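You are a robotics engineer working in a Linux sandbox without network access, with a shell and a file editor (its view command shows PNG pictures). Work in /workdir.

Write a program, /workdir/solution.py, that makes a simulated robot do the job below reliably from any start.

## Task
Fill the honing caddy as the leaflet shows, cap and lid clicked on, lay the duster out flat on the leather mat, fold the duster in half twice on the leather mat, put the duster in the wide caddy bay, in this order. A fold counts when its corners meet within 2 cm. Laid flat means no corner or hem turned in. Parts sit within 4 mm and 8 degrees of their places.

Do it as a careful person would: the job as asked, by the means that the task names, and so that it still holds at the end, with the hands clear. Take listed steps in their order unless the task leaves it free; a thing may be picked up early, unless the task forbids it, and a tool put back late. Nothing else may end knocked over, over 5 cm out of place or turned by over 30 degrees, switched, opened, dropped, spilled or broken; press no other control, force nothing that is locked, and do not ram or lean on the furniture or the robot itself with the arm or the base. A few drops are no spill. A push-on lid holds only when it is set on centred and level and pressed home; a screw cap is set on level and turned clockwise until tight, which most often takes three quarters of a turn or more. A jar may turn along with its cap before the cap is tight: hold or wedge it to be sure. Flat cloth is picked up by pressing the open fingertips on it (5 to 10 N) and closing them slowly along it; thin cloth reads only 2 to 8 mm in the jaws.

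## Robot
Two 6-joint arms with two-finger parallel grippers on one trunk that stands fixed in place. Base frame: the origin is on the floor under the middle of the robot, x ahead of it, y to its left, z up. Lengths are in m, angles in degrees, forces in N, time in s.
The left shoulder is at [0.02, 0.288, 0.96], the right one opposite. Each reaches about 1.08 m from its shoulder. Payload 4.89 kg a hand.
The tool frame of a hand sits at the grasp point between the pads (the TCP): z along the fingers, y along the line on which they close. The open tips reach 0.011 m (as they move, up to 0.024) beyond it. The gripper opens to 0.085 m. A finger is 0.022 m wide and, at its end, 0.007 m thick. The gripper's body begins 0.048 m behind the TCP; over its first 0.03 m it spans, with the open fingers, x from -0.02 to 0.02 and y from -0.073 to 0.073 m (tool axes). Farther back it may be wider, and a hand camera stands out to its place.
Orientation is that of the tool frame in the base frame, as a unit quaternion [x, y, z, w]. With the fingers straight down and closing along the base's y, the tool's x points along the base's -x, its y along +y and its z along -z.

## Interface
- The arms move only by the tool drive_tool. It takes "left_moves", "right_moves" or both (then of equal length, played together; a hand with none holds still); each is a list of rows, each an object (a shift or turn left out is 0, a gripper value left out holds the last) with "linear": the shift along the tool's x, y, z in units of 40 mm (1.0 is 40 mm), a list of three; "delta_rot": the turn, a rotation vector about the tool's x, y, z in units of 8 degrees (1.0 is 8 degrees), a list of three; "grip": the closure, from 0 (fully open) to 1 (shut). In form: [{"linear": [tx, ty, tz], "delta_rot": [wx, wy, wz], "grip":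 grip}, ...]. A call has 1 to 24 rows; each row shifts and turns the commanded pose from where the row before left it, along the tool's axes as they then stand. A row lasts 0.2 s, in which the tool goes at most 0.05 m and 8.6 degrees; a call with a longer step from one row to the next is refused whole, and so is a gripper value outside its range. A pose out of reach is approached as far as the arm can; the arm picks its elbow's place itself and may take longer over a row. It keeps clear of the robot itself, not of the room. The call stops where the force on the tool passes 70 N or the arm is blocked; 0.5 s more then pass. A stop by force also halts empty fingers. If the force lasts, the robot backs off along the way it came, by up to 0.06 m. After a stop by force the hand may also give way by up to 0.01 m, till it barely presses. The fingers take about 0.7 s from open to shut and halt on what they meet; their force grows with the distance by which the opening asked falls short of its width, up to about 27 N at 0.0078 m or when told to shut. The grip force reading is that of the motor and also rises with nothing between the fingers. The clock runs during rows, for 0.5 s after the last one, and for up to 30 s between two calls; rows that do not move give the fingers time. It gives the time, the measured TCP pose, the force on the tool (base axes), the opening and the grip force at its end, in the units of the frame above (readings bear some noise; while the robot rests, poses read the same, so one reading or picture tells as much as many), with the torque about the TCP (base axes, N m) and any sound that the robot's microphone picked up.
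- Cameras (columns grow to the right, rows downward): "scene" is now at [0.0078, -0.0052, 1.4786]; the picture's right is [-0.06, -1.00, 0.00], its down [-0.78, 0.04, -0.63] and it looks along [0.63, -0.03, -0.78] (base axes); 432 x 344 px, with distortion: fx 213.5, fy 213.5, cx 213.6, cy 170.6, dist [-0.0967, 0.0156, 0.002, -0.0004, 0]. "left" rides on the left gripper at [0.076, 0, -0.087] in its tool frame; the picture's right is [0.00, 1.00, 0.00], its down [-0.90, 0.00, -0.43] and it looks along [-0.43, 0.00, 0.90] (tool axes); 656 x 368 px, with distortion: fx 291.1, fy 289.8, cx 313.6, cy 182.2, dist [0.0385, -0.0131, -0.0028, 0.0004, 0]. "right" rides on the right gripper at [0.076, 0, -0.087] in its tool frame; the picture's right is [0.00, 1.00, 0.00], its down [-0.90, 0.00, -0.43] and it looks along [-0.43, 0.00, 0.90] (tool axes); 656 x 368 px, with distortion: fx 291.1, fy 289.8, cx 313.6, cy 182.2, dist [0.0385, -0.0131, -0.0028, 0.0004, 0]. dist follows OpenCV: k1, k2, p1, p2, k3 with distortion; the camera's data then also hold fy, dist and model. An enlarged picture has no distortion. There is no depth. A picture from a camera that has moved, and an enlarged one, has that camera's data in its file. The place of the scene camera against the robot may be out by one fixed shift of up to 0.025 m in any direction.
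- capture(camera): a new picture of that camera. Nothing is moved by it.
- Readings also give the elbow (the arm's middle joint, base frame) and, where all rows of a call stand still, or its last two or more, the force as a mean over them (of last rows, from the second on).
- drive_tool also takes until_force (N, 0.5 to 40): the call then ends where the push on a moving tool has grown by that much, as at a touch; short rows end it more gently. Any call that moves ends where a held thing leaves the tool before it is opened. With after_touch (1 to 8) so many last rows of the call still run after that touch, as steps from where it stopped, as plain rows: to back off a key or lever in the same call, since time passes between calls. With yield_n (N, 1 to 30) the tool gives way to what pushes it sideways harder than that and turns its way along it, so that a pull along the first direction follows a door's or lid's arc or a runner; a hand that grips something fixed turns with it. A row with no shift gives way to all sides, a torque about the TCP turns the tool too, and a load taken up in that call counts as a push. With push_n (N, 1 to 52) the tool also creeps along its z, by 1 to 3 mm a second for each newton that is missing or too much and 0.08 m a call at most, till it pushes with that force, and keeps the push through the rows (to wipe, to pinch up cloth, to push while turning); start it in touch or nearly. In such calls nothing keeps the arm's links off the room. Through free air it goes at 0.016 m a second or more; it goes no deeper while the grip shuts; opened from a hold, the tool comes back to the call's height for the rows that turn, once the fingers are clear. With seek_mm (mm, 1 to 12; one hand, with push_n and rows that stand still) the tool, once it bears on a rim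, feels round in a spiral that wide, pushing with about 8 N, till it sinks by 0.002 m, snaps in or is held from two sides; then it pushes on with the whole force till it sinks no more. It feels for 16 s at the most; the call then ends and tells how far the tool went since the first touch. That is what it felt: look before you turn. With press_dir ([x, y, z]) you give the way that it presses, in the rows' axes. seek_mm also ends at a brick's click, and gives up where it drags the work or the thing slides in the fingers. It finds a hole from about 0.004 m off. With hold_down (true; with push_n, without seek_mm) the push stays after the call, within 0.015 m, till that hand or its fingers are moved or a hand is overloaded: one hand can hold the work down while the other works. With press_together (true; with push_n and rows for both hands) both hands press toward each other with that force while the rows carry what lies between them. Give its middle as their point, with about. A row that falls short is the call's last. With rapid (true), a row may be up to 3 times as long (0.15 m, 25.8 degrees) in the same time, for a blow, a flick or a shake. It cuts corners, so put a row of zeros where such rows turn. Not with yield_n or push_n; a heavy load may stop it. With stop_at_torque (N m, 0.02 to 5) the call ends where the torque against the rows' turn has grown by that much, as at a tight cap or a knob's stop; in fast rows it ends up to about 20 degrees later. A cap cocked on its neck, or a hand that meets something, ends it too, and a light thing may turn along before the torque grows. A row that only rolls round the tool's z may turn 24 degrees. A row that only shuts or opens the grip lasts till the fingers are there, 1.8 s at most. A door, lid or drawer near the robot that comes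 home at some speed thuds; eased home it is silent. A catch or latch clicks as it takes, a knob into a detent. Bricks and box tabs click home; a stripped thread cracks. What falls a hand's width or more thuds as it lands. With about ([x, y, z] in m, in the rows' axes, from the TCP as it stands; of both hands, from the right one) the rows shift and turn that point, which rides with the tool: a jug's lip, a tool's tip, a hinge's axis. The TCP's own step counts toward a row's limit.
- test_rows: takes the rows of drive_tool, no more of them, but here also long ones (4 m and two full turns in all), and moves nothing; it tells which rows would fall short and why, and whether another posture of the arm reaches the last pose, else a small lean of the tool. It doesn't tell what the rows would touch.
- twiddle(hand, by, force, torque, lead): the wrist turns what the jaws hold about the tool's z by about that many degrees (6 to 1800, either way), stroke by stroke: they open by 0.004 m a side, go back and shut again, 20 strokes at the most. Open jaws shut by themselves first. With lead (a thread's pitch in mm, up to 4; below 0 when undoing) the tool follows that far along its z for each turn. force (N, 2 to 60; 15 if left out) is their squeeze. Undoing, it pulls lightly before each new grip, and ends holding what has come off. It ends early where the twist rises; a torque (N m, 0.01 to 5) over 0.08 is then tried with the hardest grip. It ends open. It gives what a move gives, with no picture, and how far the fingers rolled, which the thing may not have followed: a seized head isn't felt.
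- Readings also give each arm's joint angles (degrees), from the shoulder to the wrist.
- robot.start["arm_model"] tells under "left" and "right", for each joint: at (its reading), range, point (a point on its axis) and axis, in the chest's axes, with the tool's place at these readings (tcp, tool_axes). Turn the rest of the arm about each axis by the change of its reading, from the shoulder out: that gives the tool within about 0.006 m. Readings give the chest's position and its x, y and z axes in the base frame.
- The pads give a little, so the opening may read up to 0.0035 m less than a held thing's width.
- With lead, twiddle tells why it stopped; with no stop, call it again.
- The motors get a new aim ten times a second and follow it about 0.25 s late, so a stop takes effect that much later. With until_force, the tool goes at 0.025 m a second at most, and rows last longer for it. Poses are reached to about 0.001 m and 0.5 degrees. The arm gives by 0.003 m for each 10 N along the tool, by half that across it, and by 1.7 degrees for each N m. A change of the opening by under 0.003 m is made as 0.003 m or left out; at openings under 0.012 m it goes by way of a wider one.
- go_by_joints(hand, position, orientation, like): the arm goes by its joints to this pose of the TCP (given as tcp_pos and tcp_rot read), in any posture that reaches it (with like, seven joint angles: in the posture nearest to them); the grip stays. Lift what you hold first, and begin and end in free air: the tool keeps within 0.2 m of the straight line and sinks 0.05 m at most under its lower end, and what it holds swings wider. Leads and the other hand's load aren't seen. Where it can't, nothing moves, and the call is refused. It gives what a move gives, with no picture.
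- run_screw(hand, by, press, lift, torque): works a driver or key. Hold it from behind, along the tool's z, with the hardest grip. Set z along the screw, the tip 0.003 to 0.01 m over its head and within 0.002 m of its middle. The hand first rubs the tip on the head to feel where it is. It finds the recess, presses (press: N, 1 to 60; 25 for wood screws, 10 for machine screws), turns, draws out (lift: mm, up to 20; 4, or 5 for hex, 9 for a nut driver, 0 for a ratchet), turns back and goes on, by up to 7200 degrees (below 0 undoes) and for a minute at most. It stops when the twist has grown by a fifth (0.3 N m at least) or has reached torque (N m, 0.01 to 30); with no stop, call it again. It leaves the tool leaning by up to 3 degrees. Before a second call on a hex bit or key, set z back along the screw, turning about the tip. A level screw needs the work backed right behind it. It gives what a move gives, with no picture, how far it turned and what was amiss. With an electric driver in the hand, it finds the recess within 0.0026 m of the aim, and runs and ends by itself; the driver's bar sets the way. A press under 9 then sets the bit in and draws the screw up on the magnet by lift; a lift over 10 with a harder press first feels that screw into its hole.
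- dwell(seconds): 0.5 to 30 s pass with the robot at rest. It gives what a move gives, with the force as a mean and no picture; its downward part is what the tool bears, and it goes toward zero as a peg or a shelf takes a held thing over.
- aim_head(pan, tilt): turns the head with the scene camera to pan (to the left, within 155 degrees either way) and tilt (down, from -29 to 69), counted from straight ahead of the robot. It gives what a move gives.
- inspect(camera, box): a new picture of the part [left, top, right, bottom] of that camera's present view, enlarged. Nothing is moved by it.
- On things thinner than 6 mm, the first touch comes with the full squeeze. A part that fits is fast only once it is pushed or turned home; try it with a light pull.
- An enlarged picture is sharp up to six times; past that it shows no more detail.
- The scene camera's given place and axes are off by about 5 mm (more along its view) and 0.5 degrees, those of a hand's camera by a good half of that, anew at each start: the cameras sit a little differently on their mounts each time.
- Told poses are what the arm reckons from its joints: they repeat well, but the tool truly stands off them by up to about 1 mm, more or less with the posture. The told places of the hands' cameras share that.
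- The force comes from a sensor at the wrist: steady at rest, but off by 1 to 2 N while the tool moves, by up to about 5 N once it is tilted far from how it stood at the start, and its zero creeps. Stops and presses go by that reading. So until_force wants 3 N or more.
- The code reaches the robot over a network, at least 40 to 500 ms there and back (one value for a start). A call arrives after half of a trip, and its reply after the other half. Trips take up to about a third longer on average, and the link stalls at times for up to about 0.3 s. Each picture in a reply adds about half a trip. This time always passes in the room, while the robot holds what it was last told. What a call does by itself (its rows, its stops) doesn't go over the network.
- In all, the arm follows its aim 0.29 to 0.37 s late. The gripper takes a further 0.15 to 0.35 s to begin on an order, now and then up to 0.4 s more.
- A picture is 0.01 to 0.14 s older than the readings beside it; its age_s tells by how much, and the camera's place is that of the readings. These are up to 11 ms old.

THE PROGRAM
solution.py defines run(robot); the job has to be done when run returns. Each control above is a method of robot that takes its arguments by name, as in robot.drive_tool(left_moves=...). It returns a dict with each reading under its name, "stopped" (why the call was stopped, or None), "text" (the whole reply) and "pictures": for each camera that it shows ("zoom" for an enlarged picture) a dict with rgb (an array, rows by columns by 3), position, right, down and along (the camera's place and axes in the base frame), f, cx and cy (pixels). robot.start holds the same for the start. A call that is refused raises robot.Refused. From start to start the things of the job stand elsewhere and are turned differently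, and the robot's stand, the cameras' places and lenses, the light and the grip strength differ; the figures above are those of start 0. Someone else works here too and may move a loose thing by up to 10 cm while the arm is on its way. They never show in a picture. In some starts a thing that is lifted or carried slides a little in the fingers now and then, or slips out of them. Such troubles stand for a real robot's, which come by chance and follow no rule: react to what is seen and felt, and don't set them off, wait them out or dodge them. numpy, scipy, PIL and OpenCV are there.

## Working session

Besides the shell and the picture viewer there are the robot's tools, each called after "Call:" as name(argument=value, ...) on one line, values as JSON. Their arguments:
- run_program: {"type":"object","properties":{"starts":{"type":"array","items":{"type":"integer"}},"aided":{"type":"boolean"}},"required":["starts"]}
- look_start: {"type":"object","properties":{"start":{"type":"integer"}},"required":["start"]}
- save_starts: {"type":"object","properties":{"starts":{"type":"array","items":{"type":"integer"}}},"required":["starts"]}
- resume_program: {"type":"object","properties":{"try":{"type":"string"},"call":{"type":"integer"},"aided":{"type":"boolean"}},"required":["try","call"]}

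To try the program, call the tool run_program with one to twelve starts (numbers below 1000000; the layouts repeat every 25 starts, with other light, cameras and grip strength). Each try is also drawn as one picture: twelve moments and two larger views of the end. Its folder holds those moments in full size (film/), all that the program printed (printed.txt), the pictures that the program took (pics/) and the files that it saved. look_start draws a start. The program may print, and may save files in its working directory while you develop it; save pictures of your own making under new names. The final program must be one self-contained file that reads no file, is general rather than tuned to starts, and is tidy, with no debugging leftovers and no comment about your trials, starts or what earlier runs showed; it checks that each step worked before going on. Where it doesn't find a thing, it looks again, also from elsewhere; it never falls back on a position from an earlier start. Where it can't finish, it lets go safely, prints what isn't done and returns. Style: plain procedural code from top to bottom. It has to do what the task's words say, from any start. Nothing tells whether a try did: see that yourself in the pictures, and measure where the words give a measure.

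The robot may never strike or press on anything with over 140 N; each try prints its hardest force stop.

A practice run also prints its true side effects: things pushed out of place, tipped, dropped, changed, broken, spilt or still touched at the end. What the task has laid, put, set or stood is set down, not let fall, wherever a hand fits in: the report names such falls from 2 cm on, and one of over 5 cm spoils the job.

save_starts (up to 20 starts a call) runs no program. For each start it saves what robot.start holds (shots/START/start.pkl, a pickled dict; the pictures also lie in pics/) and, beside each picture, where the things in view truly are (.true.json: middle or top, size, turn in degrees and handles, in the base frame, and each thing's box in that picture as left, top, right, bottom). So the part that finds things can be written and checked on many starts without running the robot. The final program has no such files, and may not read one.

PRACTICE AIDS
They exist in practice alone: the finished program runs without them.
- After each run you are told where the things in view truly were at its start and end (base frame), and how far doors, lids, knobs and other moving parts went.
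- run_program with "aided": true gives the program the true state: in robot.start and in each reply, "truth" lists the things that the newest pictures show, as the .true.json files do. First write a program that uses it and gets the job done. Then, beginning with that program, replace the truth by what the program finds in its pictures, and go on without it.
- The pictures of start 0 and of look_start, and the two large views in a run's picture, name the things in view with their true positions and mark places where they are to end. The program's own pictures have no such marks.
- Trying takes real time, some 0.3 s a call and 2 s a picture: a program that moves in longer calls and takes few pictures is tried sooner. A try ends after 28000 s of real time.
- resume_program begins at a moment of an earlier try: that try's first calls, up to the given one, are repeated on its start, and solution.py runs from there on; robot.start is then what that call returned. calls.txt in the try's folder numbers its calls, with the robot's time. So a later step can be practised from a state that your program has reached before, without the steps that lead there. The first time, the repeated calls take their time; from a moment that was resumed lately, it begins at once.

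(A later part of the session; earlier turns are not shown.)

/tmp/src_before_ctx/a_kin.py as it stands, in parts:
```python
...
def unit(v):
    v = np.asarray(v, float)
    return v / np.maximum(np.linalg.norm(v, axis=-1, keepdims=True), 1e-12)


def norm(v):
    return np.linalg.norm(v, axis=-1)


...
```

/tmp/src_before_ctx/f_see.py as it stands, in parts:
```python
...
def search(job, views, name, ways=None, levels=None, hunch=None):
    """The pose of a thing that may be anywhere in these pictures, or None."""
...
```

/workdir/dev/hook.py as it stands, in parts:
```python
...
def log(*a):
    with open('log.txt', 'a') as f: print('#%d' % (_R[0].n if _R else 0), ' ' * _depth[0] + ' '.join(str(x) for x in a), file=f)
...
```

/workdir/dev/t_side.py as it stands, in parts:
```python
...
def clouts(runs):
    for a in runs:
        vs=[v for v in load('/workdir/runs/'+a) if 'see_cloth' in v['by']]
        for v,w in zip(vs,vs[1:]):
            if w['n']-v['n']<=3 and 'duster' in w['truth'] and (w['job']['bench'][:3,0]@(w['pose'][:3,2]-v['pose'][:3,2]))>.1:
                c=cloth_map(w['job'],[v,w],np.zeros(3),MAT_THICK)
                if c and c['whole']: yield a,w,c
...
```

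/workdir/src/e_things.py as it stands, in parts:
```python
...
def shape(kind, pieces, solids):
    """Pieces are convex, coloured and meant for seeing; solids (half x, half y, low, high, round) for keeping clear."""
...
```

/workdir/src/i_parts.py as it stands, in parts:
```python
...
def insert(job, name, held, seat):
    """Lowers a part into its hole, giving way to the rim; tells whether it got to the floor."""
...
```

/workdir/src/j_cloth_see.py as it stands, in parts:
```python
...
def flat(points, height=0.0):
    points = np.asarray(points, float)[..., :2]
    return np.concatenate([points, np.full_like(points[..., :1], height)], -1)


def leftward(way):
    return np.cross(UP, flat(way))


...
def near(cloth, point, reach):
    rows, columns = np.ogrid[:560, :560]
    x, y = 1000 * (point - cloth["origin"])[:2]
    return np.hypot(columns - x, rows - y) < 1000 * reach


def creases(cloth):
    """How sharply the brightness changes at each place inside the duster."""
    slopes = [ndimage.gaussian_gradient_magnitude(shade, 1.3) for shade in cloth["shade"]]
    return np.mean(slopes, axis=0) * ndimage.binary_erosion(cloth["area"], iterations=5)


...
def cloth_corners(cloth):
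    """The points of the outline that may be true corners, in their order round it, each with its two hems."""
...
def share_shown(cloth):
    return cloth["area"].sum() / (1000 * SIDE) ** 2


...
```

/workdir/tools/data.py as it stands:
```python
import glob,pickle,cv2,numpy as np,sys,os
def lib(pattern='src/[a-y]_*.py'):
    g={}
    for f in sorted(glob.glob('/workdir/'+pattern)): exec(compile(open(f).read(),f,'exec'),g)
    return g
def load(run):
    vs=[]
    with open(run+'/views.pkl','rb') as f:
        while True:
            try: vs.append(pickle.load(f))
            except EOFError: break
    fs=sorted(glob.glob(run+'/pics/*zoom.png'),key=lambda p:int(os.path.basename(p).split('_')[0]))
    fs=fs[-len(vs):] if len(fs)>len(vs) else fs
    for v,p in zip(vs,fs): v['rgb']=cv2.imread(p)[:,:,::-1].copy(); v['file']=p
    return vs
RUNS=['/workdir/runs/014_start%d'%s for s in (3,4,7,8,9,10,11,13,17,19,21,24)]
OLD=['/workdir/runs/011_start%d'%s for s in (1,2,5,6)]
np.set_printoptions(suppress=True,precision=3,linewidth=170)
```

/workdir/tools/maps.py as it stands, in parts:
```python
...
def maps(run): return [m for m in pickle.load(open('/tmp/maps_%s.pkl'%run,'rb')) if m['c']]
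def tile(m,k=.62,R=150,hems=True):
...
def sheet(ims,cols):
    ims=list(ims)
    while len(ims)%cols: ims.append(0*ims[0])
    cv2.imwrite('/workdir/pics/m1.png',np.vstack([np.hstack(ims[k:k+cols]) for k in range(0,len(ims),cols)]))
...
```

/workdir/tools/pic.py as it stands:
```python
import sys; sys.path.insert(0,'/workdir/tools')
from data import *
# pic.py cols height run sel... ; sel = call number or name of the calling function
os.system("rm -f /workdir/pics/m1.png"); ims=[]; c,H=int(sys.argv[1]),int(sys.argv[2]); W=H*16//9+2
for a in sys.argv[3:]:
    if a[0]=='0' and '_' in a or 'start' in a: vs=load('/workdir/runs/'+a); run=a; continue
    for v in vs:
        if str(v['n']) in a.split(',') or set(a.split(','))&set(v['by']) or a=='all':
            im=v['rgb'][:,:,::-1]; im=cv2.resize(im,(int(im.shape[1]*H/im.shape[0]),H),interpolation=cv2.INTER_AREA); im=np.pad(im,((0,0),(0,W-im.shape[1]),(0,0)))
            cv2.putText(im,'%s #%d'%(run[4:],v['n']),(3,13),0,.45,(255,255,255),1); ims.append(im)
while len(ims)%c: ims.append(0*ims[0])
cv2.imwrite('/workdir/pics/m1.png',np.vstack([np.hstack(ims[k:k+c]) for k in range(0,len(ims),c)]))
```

View /workdir/pics/m1.png

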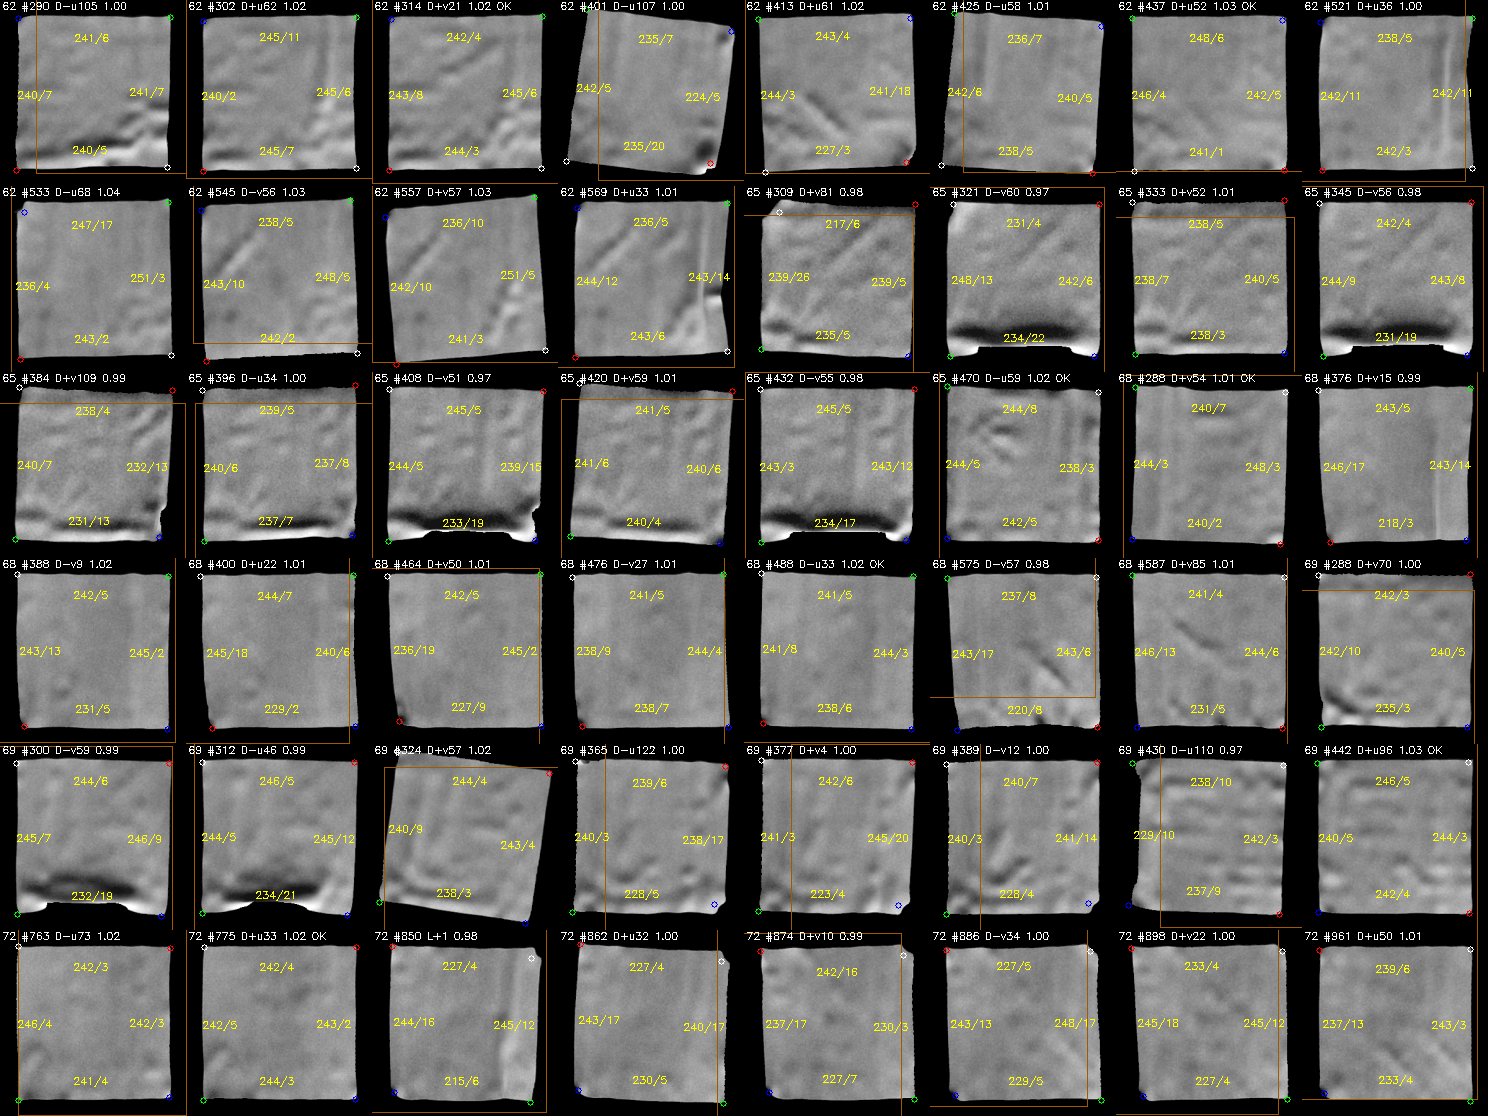

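```bash
cd /workdir/tools && python - <<'E'
from maps import *
A=maps('050'); M=[m for m in A if m['act'].startswith('fold_once')]
T=[tile(m,.7,135) for m in M]+[tile(m,1.05,90) for m in A if m['act'].startswith('fold_a')]+[tile(m,1.05,90) for m in A if m['act'].startswith('stow')]
sheet(T,8)
E
cd ..; for s in 62 67 72; do grep -A14 "> fold_once" runs/050_start$s/log.txt | grep -B2 "left the tool" | cut -c1-260; done
```

```text
#320  . 603.2 {'push_n': 8} l4 [720.5 166.1 759.5] F[0.3 0.2 8.2] g72.4 r4 [563.8  10.9 759.5] F[-1.  -1.6  6.9] g72.4 
#321  . 604.9 {'push_n': 8} l4 [720.6 165.9 759.5] F[-0.6  0.2  8.1] g72.8 r4 [563.8  10.8 759.5] F[-0.8 -1.5  7.2] g72.4 
#322  . 607.1 {'push_n': 8} l12 [721.1 166.2 765.2] F[ 1.4  0.1 -0.2] g58.1 r12 [564.3  11.  763.3] F[-0.2 -2.9  7.7] g58.4 !! stopped in row 3 (left hand): the held thing left the tool
#633  . 1330.9 {'push_n': 8} l4 [764.5 205.3 759.5] F[-2.8 -0.1  8.5] g73.2 r4 [607.6  47.3 759.7] F[-1.3 -0.5  7. ] g72.8 
#634  . 1332.7 {'push_n': 8} l4 [764.6 205.2 759.5] F[-1.8 -1.3  8.6] g73.2 r4 [607.5  47.3 759.7] F[-1.2  0.   7.3] g72.4 
#635  . 1336.1 {'push_n': 8} l12 [766.8 205.3 767.5] F[-1.3  0.2  0. ] g35.2 r12 [607.9  47.9 768.3] F[-0.3  0.4  2.4] g25.6 !! stopped in row 6 (left hand): the held thing left the tool
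#781  . 1423.8 {'push_n': 8} l4 [763.1 203.5 759.8] F[-1.9 -0.7  7.6] g72.4 r4 [605.6  47.7 759.1] F[-2.5 -0.5  8.8] g72.8 
#782  . 1425.5 {'push_n': 8} l4 [763.2 203.4 759.7] F[-2.  -0.4  7.8] g72.8 r4 [605.6  47.6 759.1] F[-2.4 -0.2  8.3] g72.8 
#783  . 1427.4 {'push_n': 8} l12 [763.6 203.6 764.5] F[-0.9 -0.3  0.1] g58.7 r12 [605.9  48.8 765.1] F[-0.3  1.   1.1] g49.2 !! stopped in row 3 (left hand): the held thing left the tool
#784  . 1430.2 {'push_n': 8} l10 [764.1 203.9 767.5] F[-0.1 -0.5 -0.6] g38.8 r10 [607.7  49.2 768.2] F[0.  1.1 1.4] g23.2 !! stopped in row 4 (left hand): the held thing left the tool
```

View /workdir/pics/m1.png

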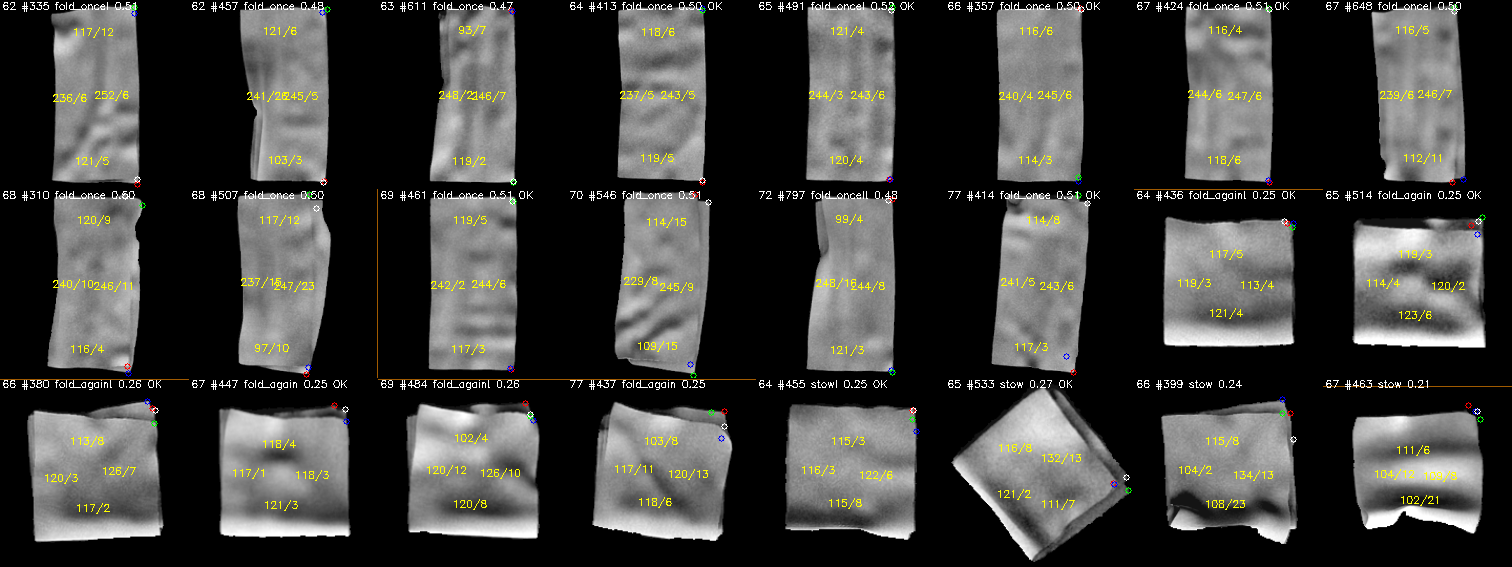

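```bash
cd /workdir && python - <<'E'
import glob,re,numpy as np
for f in sorted(glob.glob('runs/050_*/log.txt')):
    L=open(f).read().split('\n'); last=None; act=None; out=[]
    for l in L:
        if 'CLOTH' in l and '[[' in l:
            c=np.array(eval(l[l.index('[['):l.index(']]')+2]))
            if act:
                s=c[order]; base=s[0]
                out.append('%s %s'%(l.split()[2],('%s %s'%(s[1]-s[0],s[2]-s[3])+' at %s %s'%(s[0,:2],s[3,:2]) if act=='fold_once' else ' '.join(str(x) for x in s[1:]-base))))
                if 'seen' in l: print(re.sub(r'\[ +','[',re.sub(' +',' ',' '.join(out)))); act=None
            last=c
        m=re.search('> (fold_once|fold_again|stow)',l)
        if m:
            act=m.group(1); out=[f[14:16],l.split()[0],act[-4:]]
            if act=='fold_once':
                order=[np.argmax(last[:,:2]@d) for d in ((-1,1),(1,1),(1,-1),(-1,-1))]; order=[order[k] for k in (1,0,3,2)]
                out.append('mid %s rot %d/%d'%(last.mean(0)[:2].round().astype(int),*[np.degrees(np.arctan2(w[1],w[0]))-a for w,a in (((last[order]*np.array([[1],[-1],[-1],[1]])).sum(0),0),((last[order]*np.array([[1],[1],[-1],[-1]])).sum(0),90))]))
E
python tools/pic.py 5 170 050_start62 $(grep -A30 "> fold_once" runs/050_start62/log.txt | grep "CLOTH down" | tail -1 | cut -d' ' -f1 | tr -d '#') $(for s in 68 66 64 67; do echo 050_start$s $(awk '/> (fold_once|fold_again|stow)/{f=1} /CLOTH down/{if(f)print $1} /SEEN/{f=0}' runs/050_start$s/log.txt | tr -d '#' | head -3| paste -sd,); done); python - <<'E'
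import cv2
im=cv2.imread('/workdir/pics/m1.png'); cv2.imwrite('/workdir/pics/m1.png',im[:340])
E
```

```text
62 #314 once mid [-2 -8] rot 1/0 down [-2 -10 -4] [0 -7 -4] at [55 128] [58 -118] seen [0 -9 -5] [0 -7 -4] at [53 127] [58 -118]
62 #437 once mid [0 -30] rot 0/0 down [8 5 -9] [-1 -1 0] at [52 118] [56 -124] seen [8 5 -9] [-2 -2 0] at [52 118] [57 -123]
63 #592 once mid [2 0] rot 0/0 down [1 -3 -4] [0 -2 -1] at [54 125] [57 -120] seen [1 -2 -4] [0 -2 -1] at [54 124] [57 -120]
64 #394 once mid [-17 -4] rot 0/0 down [-1 1 -1] [0 -3 -1] at [56 121] [56 -122] seen [0 3 -1] [0 -3 -1] at [56 120] [56 -122]
64 #413 gain down [1 4 -1] [-5 5 2] [-8 5 1] seen [1 4 -1] [-5 4 2] [-8 5 1]
64 #436 stow down [3 -11 0] [0 9 2] [1 10 0] seen [4 -12 0] [0 8 2] [2 8 0]
65 #470 once mid [-19 -2] rot -1/0 down [3 4 -1] [2 0 -3] at [56 120] [54 -122] seen [3 4 -1] [2 0 -3] at [56 120] [54 -122]
65 #491 gain down [4 4 -1] [-2 -12 10] [-7 -4 1] seen [4 4 -1] [-1 -12 10] [-7 -4 1]
65 #514 stow down [3 -13 0] [-12 -7 12] [-12 -6 3] seen [2 -12 0] [-12 -7 12] [-12 -6 3]
66 #338 once mid [20 0] rot -1/0 down [2 -2 -3] [1 5 -6] at [56 126] [53 -121] seen [2 -2 -4] [1 5 -6] at [56 126] [53 -121]
66 #357 gain down [2 -3 -2] [1 -13 2] [-6 7 1] seen [2 -3 -3] [1 -15 1] [-5 6 1]
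66 #380 stow down [3 -25 0] [-7 -3 3] [-6 13 0] seen [3 -25 0] [-7 0 2] [-7 13 0]
67 #405 once mid [-20 0] rot 0/0 down [0 1 -2] [0 4 0] at [56 121] [56 -127] seen [0 1 -2] [-1 3 0] at [56 121] [57 -126]
67 #424 gain down [0 0 -1] [2 -11 1] [-9 4 1] seen [0 0 -1] [2 -11 1] [-9 4 1]
67 #447 stow down [2 -8 -1] [-1 -5 1] [-9 6 0] seen [2 -8 0] [-2 1 1] [-9 6 1]
67 #626 once mid [-1 -1] rot 0/0 down [0 5 0] [16 4 4] at [56 120] [53 -126] seen [0 5 -1] [16 4 4] at [56 119] [53 -126]
68 #288 once mid [-16 6] rot -1/-1 down [25 -13 -11] [2 -9 -1] at [55 123] [58 -121] seen [25 -13 -11] [1 -10 -1] at [55 123] [59 -120]
68 #488 once mid [0 -4] rot -1/0 down [11 -18 -10] [-4 -11 -11] at [56 121] [56 -124] seen [11 -19 -9] [-2 -11 -11] at [56 122] [54 -124]
69 #442 once mid [18 -2] rot 0/0 down [1 -2 -8] [-1 3 -1] at [56 120] [55 -123] seen [2 0 -8] [-2 2 -1] at [56 119] [56 -122]
69 #461 gain down [1 -1 -1] [3 -5 -1] [-4 11 0] seen [0 -1 -1] [3 -5 -1] [-5 11 0]
70 #523 once mid [8 0] rot 6/4 down [19 -12 0] [12 -16 -1] at [56 121] [41 -121] seen [18 -12 0] [4 -16 -2] at [57 121] [50 -122]
72 #775 once mid [0 -1] rot 0/0 down [-6 -1 0] [2 -2 0] at [58 124] [56 -122] seen [-6 -1 0] [1 -3 0] at [58 124] [57 -121]
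77 #395 once mid [20 -4] rot 0/1 down [-14 12 -3] [-9 23 -1] at [74 112] [53 -130] seen [-13 12 -3] [-9 23 0] at [74 112] [53 -130]
77 #414 gain down [-13 13 0] [-2 -12 14] [-1 14 2] seen [-13 13 0] [-3 -12 14] [-1 14 0]
```

View /workdir/pics/m1.png

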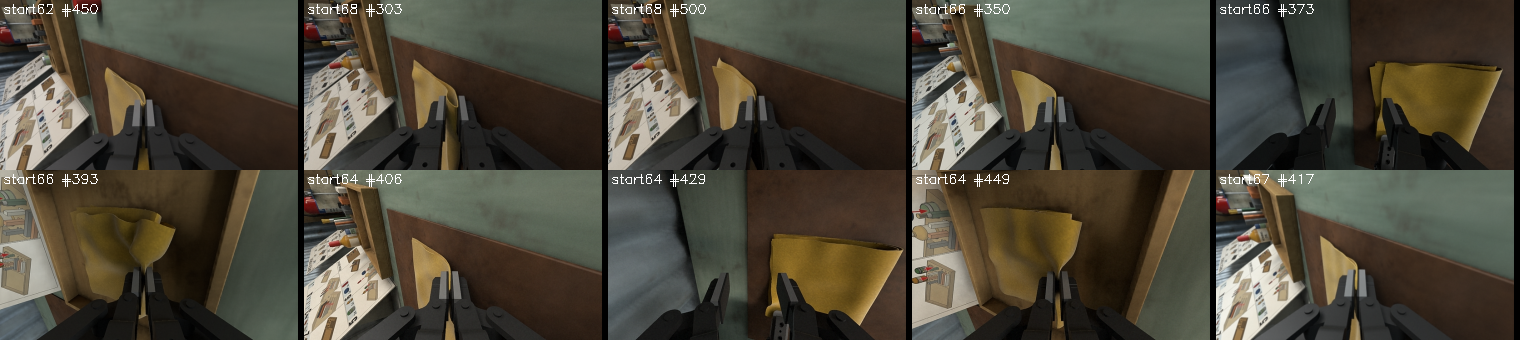

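```bash
cd /workdir/tools && python - <<'E'
from maps import *
A=maps('050'); T=[]
for s,lo in ((63,0),(71,0),(66,12),(70,7)):
    M=[m for m in A if m['start']==s][lo:lo+10]; L=open('/workdir/runs/050_start%d/log.txt'%s).read().split('\n')
    for m in M:
        im=tile(m,.5,152,False)
        for l in L:
            if l.startswith('#%d '%m['n']) and 'PLAN (' in l:
                for h,p in eval(l.split('PLAN ')[1])[2].items(): cv2.drawMarker(im,m['P'](np.array(p)/1000),(0,255,255) if h=='left' else (255,0,255),1,8,2)
        T.append(im)
sheet(T,10)
E
cd ..; awk '/DRAW \+u59/{f=1} f&&/ \. /{print} /DRAW -u51/{exit}' runs/050_start64/log.txt | sed 's/\[[^]]*\]//g; s/ F / /g;s/  */ /g' | cut -c1-60 | paste -sd'|'; awk '/PLAN/{n++} n==3&&/ \. /{print}' runs/050_start64/log.txt | sed 's/\[[^]]*\]//g; s/ F / /g;s/  */ /g;s/g[0-9.]*//g' | cut -c5-50 | paste -sd'|'
```

```text
#371 . 647.5 {'rapid': True} r5 g0.0 |#372 . 650.3 {'rapid': True} l9 g0.0 |#373 . 652.0 {} l5 g0.0 r5 g0.0 |#374 . 653.9 {'until_force': 5} r5 g0.0 !! stopped in row 5 |#375 . 655.9 {'until_force': 5} l5 g0.0 !! stopped in row 5 |#376 . 658.6 {'push_n': 6} l10 g0.0 r10 g0.0 |#377 . 660.1 {} l4 g0.0 r4 g0.0 |#378 . 662.9 {'rapid': True} l10 g30.0 |#379 . 664.9 {'rapid': True} r6 g85.2 |#381 . 666.6 {'rapid': True} r4 g85.2 
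 . 526.9 {'rapid': True} r5  | . 529.7 {'rapid': True} l10  | . 531.4 {} l5  r5  | . 533.3 {'until_force': 5} r5  !! stopped in | . 535.2 {'until_force': 5} l5  !! stopped in | . 536.7 {'push_n': 8} l4  r4  | . 546.6 {'push_n': 8} l12  r12  | . 548.2 {} l4  r4  | . 550.7 {} l9  r9  | . 553.1 {'until_force': 3} l10  r10  !! stopp| . 558.6 {} l24  r24  | . 559.7 {} l2  r2  | . 560.8 {} l1  r1  | . 562.0 {'until_force': 4} r6  !! stopped in | . 563.8 {'until_force': 4} l6  !! stopped in | . 565.1 {} l1  r1  | . 566.9 {'until_force': 4} r6  !! stopped in | . 568.1 {'until_force': 4} l6  !! stopped in | . 573.6 {'push_n': 6} l24  r24  | . 575.3 {} l5  r5  | . 578.6 {'rapid': True} l12  | . 580.6 {'rapid': True} r6  | . 582.3 {'rapid': True} r4  
```

View /workdir/pics/m1.png

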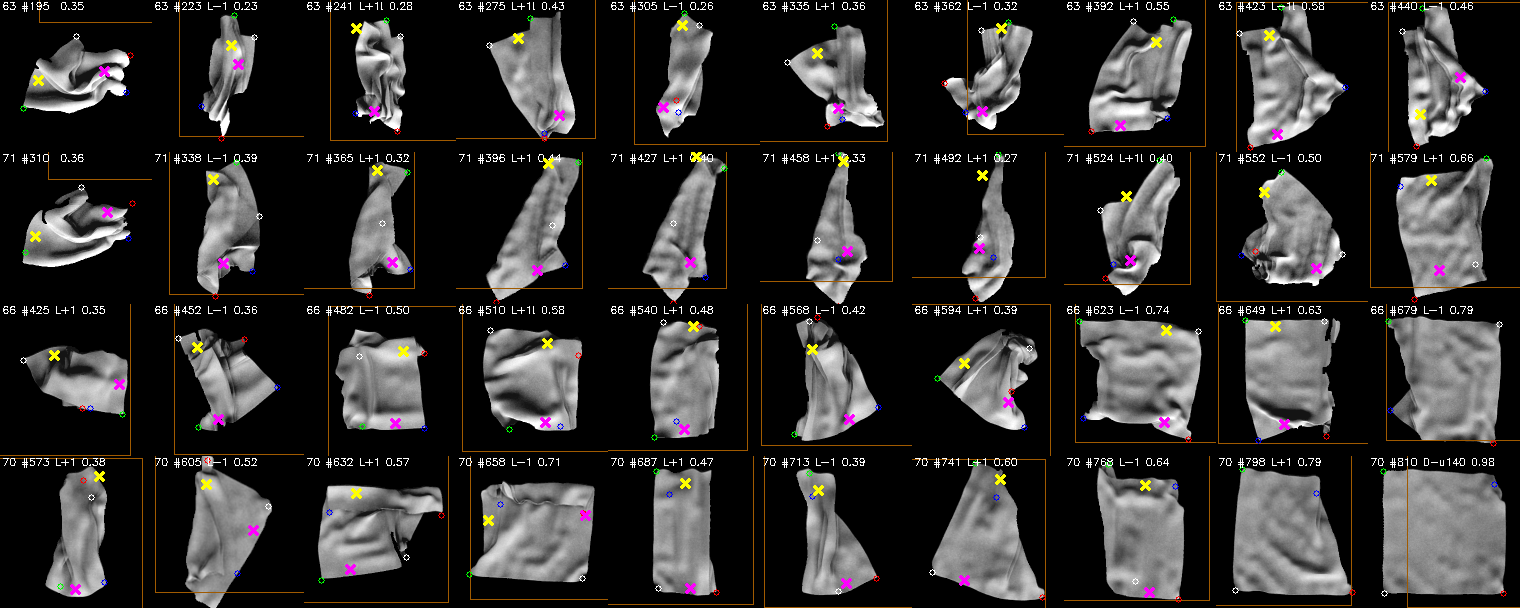

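```bash
cd /workdir; for s in 62 63 64 65 66 67 68 69 70 72 77; do echo -n "$s: "; awk '/> fold_once/{f=1} f&&/PINCH/{printf "%s %s %s | ", $1,$5,$7; f=0}' runs/050_start$s/log.txt; done; echo; grep -B9 "roll_up False" runs/050_start67/log.txt | grep " \. " | cut -c1-110 | head -4
cat > dev/t_corner.py <<'E'
import sys; sys.path.insert(0,'/workdir/tools')
from maps import *
D=[(m['c'],m['own'],m['start'],m['act']) for m in maps('050')]+[(c,own,int(a.split('start')[1]),'x' if n>25 else '') for a,n,own,t,c in pickle.load(open('/tmp/clouts.pkl','rb'))]
D=[d for d in D if share_shown(d[0])<.88 and not d[3].startswith(('fold','stow'))]
X=[];Y=[];P=[];PY=[];G=[]
for g,(c,own,s,act) in enumerate(D):
    cs=cloth_corners(c); lines=creases(c); sh=c['shade'].mean(0); sh=sh-np.median(sh[c['area']]); mid=c['origin']+flat(np.argwhere(c['area']).mean(0)[::-1])/1000; rim=c['rim']; inner=ndimage.binary_erosion(c['area'],iterations=2)
    for q in cs:
        k=q['at']; ang=lambda r:np.degrees(np.arccos(unit(rim[k-r]-rim[k])@unit(rim[(k+r)%len(rim)]-rim[k])))
        d=norm((own-q['tip'])[:,:2]); q['id']=d.argmin() if d.min()<.015 else -1
        q['f']=[np.log(1+lines[near(c,q['tip'],.04)].sum()),np.log(1+lines[near(c,q['tip'],.07)].sum()),np.log(10+c['raised'][near(c,q['tip'],.025)].sum()),max(0,q['angle']-90)/10,max(0,90-q['angle'])/10,ang(6)/10,ang(12)/10,10*min(min(q['runs']),.1),10*max(q['runs']),np.log(.02+sh[near(c,q['tip'],.025)&inner].std()),10*norm(q['tip']-mid)]
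        q['row']=len(X); X.append(q['f']); Y.append(q['id']>=0)
    for (i,a),(k,b) in itertools.permutations(enumerate(cs),2):
        n=(b['at']-a['at'])%len(rim); side=rim[(a['at']+np.arange(n))%len(rim)]; span=b['tip']-a['tip']; dev=(side-a['tip'])@leftward(unit(span))
        P.append(dict(a=a['row'],b=b['row'],way=n/1000,span=norm(span),out=dev.max(),inn=-dev.min(),skip=(k-i)%len(cs)-1,g=g,first=act=='',s=s,old=a['doubt']+b['doubt']+80*max(0,n/1000-.255)+np.interp(norm(span),(0,.16,.225),(4,2.5,0)),
                      y=a['id']>=0 and b['id']>=0 and (a['id']-b['id'])%2==1 and n<len(rim)/2,diag=a['id']>=0 and b['id']>=0 and (a['id']-b['id'])%4==2))
pickle.dump((np.array(X),np.array(Y),P),open('/tmp/corn.pkl','wb'))
E
python dev/t_corner.py; cat > dev/t_corner2.py <<'E'
import pickle,numpy as np
from scipy import optimize
np.set_printoptions(precision=2,suppress=True,linewidth=200)
X,Y,P=pickle.load(open('/tmp/corn.pkl','rb')); X=np.nan_to_num(X)
def lr(X,Y,l=.3):
    X=np.c_[X,np.ones(len(X))]; r=optimize.minimize(lambda w:np.logaddexp(0,(2*Y-1)*(X@w)).sum()+l*(w[:-1]**2).sum(),np.zeros(X.shape[1])); return r.x,X@r.x,r.fun/len(X)
print(len(X),Y.mean())
g=np.array([p['g'] for p in P]); y=np.array([p['y'] for p in P]); first=np.array([p['first'] for p in P])
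def score(s):
    R=[(y[g==k].any(),y[g==k][s[g==k].argmin()],first[g==k][0]) for k in np.unique(g)]; R=np.array(R); return len(R),R[:,0].sum(),R[:,1].sum(),'first',R[:,2].sum(),R[R[:,2],0].sum(),R[R[:,2],1].sum()
print('old',*score(np.array([p['old'] for p in P])))
for cols in (range(11),[0,3,5,8,9],[3,5,9],[0,3,5],[0,2,3,5,10]):
    w,d,f=lr(X[:,list(cols)],Y)
    F=np.array([[np.logaddexp(0,d[p['a']])+np.logaddexp(0,d[p['b']]),100*max(0,p['way']-.26),100*max(0,.235-p['way']),100*max(0,p['span']-.25),100*p['out'],100*p['inn']] for p in P])
    w2,d2,f2=lr(F,y); print(list(cols),w,round(f,3),w2,*score(d2))
E
python dev/t_corner2.py
```

```text
62: #324 2.1 2.4 | #446 2.4 2.4 | 63: #600 2.1 2.7 | 64: #402 2.0 2.0 | 65: #480 2.4 2.0 | 66: #346 2.0 2.4 | 67: #413 2.1 2.1 | #637 2.1 2.1 | 68: #299 10.1 2.1 | #496 2.8 2.4 | 69: #450 2.0 2.0 | 70: #535 2.0 2.3 | 72: #786 2.1 2.5 | 77: #403 2.0 2.9 | 
#451   . 895.9 {'rapid': True} r8 [683.8 125.7 833.7] F[-1.   0.4  0.9] g46.4 
#452   . 897.8 {} r5 [683.8 126.1 780.6] F[0.4 1.2 1.1] g46.4 
#453   . 899.8 {'until_force': 5} r5 [683.8 126.1 767. ] F[-1.  1.  2.] g46.4 !! stopped in row 5 (right hand)
#454   . 903.2 {'push_n': 6} r12 [708.2 151.  768.7] F[-4.2 -3.9  8.1] g14.8 
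919 0.6050054406964092
old 195 169 133 first 9 9 4
[0, 1, 2, 3, 4, 5, 6, 7, 8, 9, 10] [ 0.63 -0.44  1.48  0.51 -0.09 -0.06  0.03  1.46 -0.35 -0.01 -1.18 -6.4 ] 0.465 [ 1.2   0.07  0.14  2.34  0.49  0.11 -1.92] 195 169 133 first 9 9 7
[0, 3, 5, 8, 9] [ 0.43  0.55 -0.16 -0.21  0.6   0.89] 0.535 [ 1.    0.08  0.16  2.4   0.55  0.13 -1.84] 195 169 131 first 9 9 5
[3, 5, 9] [ 0.62 -0.18  1.06  3.01] 0.542 [ 0.99  0.07  0.17  2.42  0.6   0.18 -1.98] 195 169 127 first 9 9 5
[0, 3, 5] [ 0.97  0.51 -0.18 -2.09] 0.54 [ 1.03  0.08  0.16  2.46  0.56  0.14 -1.89] 195 169 126 first 9 9 5
[0, 2, 3, 5, 10] [ 0.17  1.34  0.49  0.   -1.25 -6.18] 0.477 [ 1.11  0.08  0.14  2.33  0.49  0.09 -1.81] 195 169 131 first 9 9 6
```

```bash
cd /workdir; cat >> dev/t_corner2.py <<'E'
print()
old=np.array([p['old'] for p in P])
for cr in (0,.025,.05):
  d=np.logaddexp(0,cr*(np.exp(X[:,0])-1)+1.35*X[:,2]+.5*X[:,3]-1.2*X[:,10]-6)
  new=np.array([1.1*(d[p['a']]+d[p['b']])+230*max(0,p['span']-.25)+12*abs(p['way']-.245)+50*p['out'] for p in P])
  for k in (0,.3,1): print(cr,k,*score(new+k*old), '|',*score(new+np.array([k*60*max(0,p['way']-.255) for p in P])))
E
python dev/t_corner2.py | tail -9
```

```text
0 0 195 169 120 first 9 9 6 | 195 169 120 first 9 9 6
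0 0.3 195 169 132 first 9 9 6 | 195 169 121 first 9 9 6
0 1 195 169 135 first 9 9 5 | 195 169 121 first 9 9 6
0.025 0 195 169 130 first 9 9 7 | 195 169 130 first 9 9 7
0.025 0.3 195 169 130 first 9 9 5 | 195 169 131 first 9 9 7
0.025 1 195 169 134 first 9 9 5 | 195 169 131 first 9 9 7
0.05 0 195 169 135 first 9 9 7 | 195 169 135 first 9 9 7
0.05 0.3 195 169 133 first 9 9 5 | 195 169 135 first 9 9 7
0.05 1 195 169 133 first 9 9 4 | 195 169 135 first 9 9 7
```

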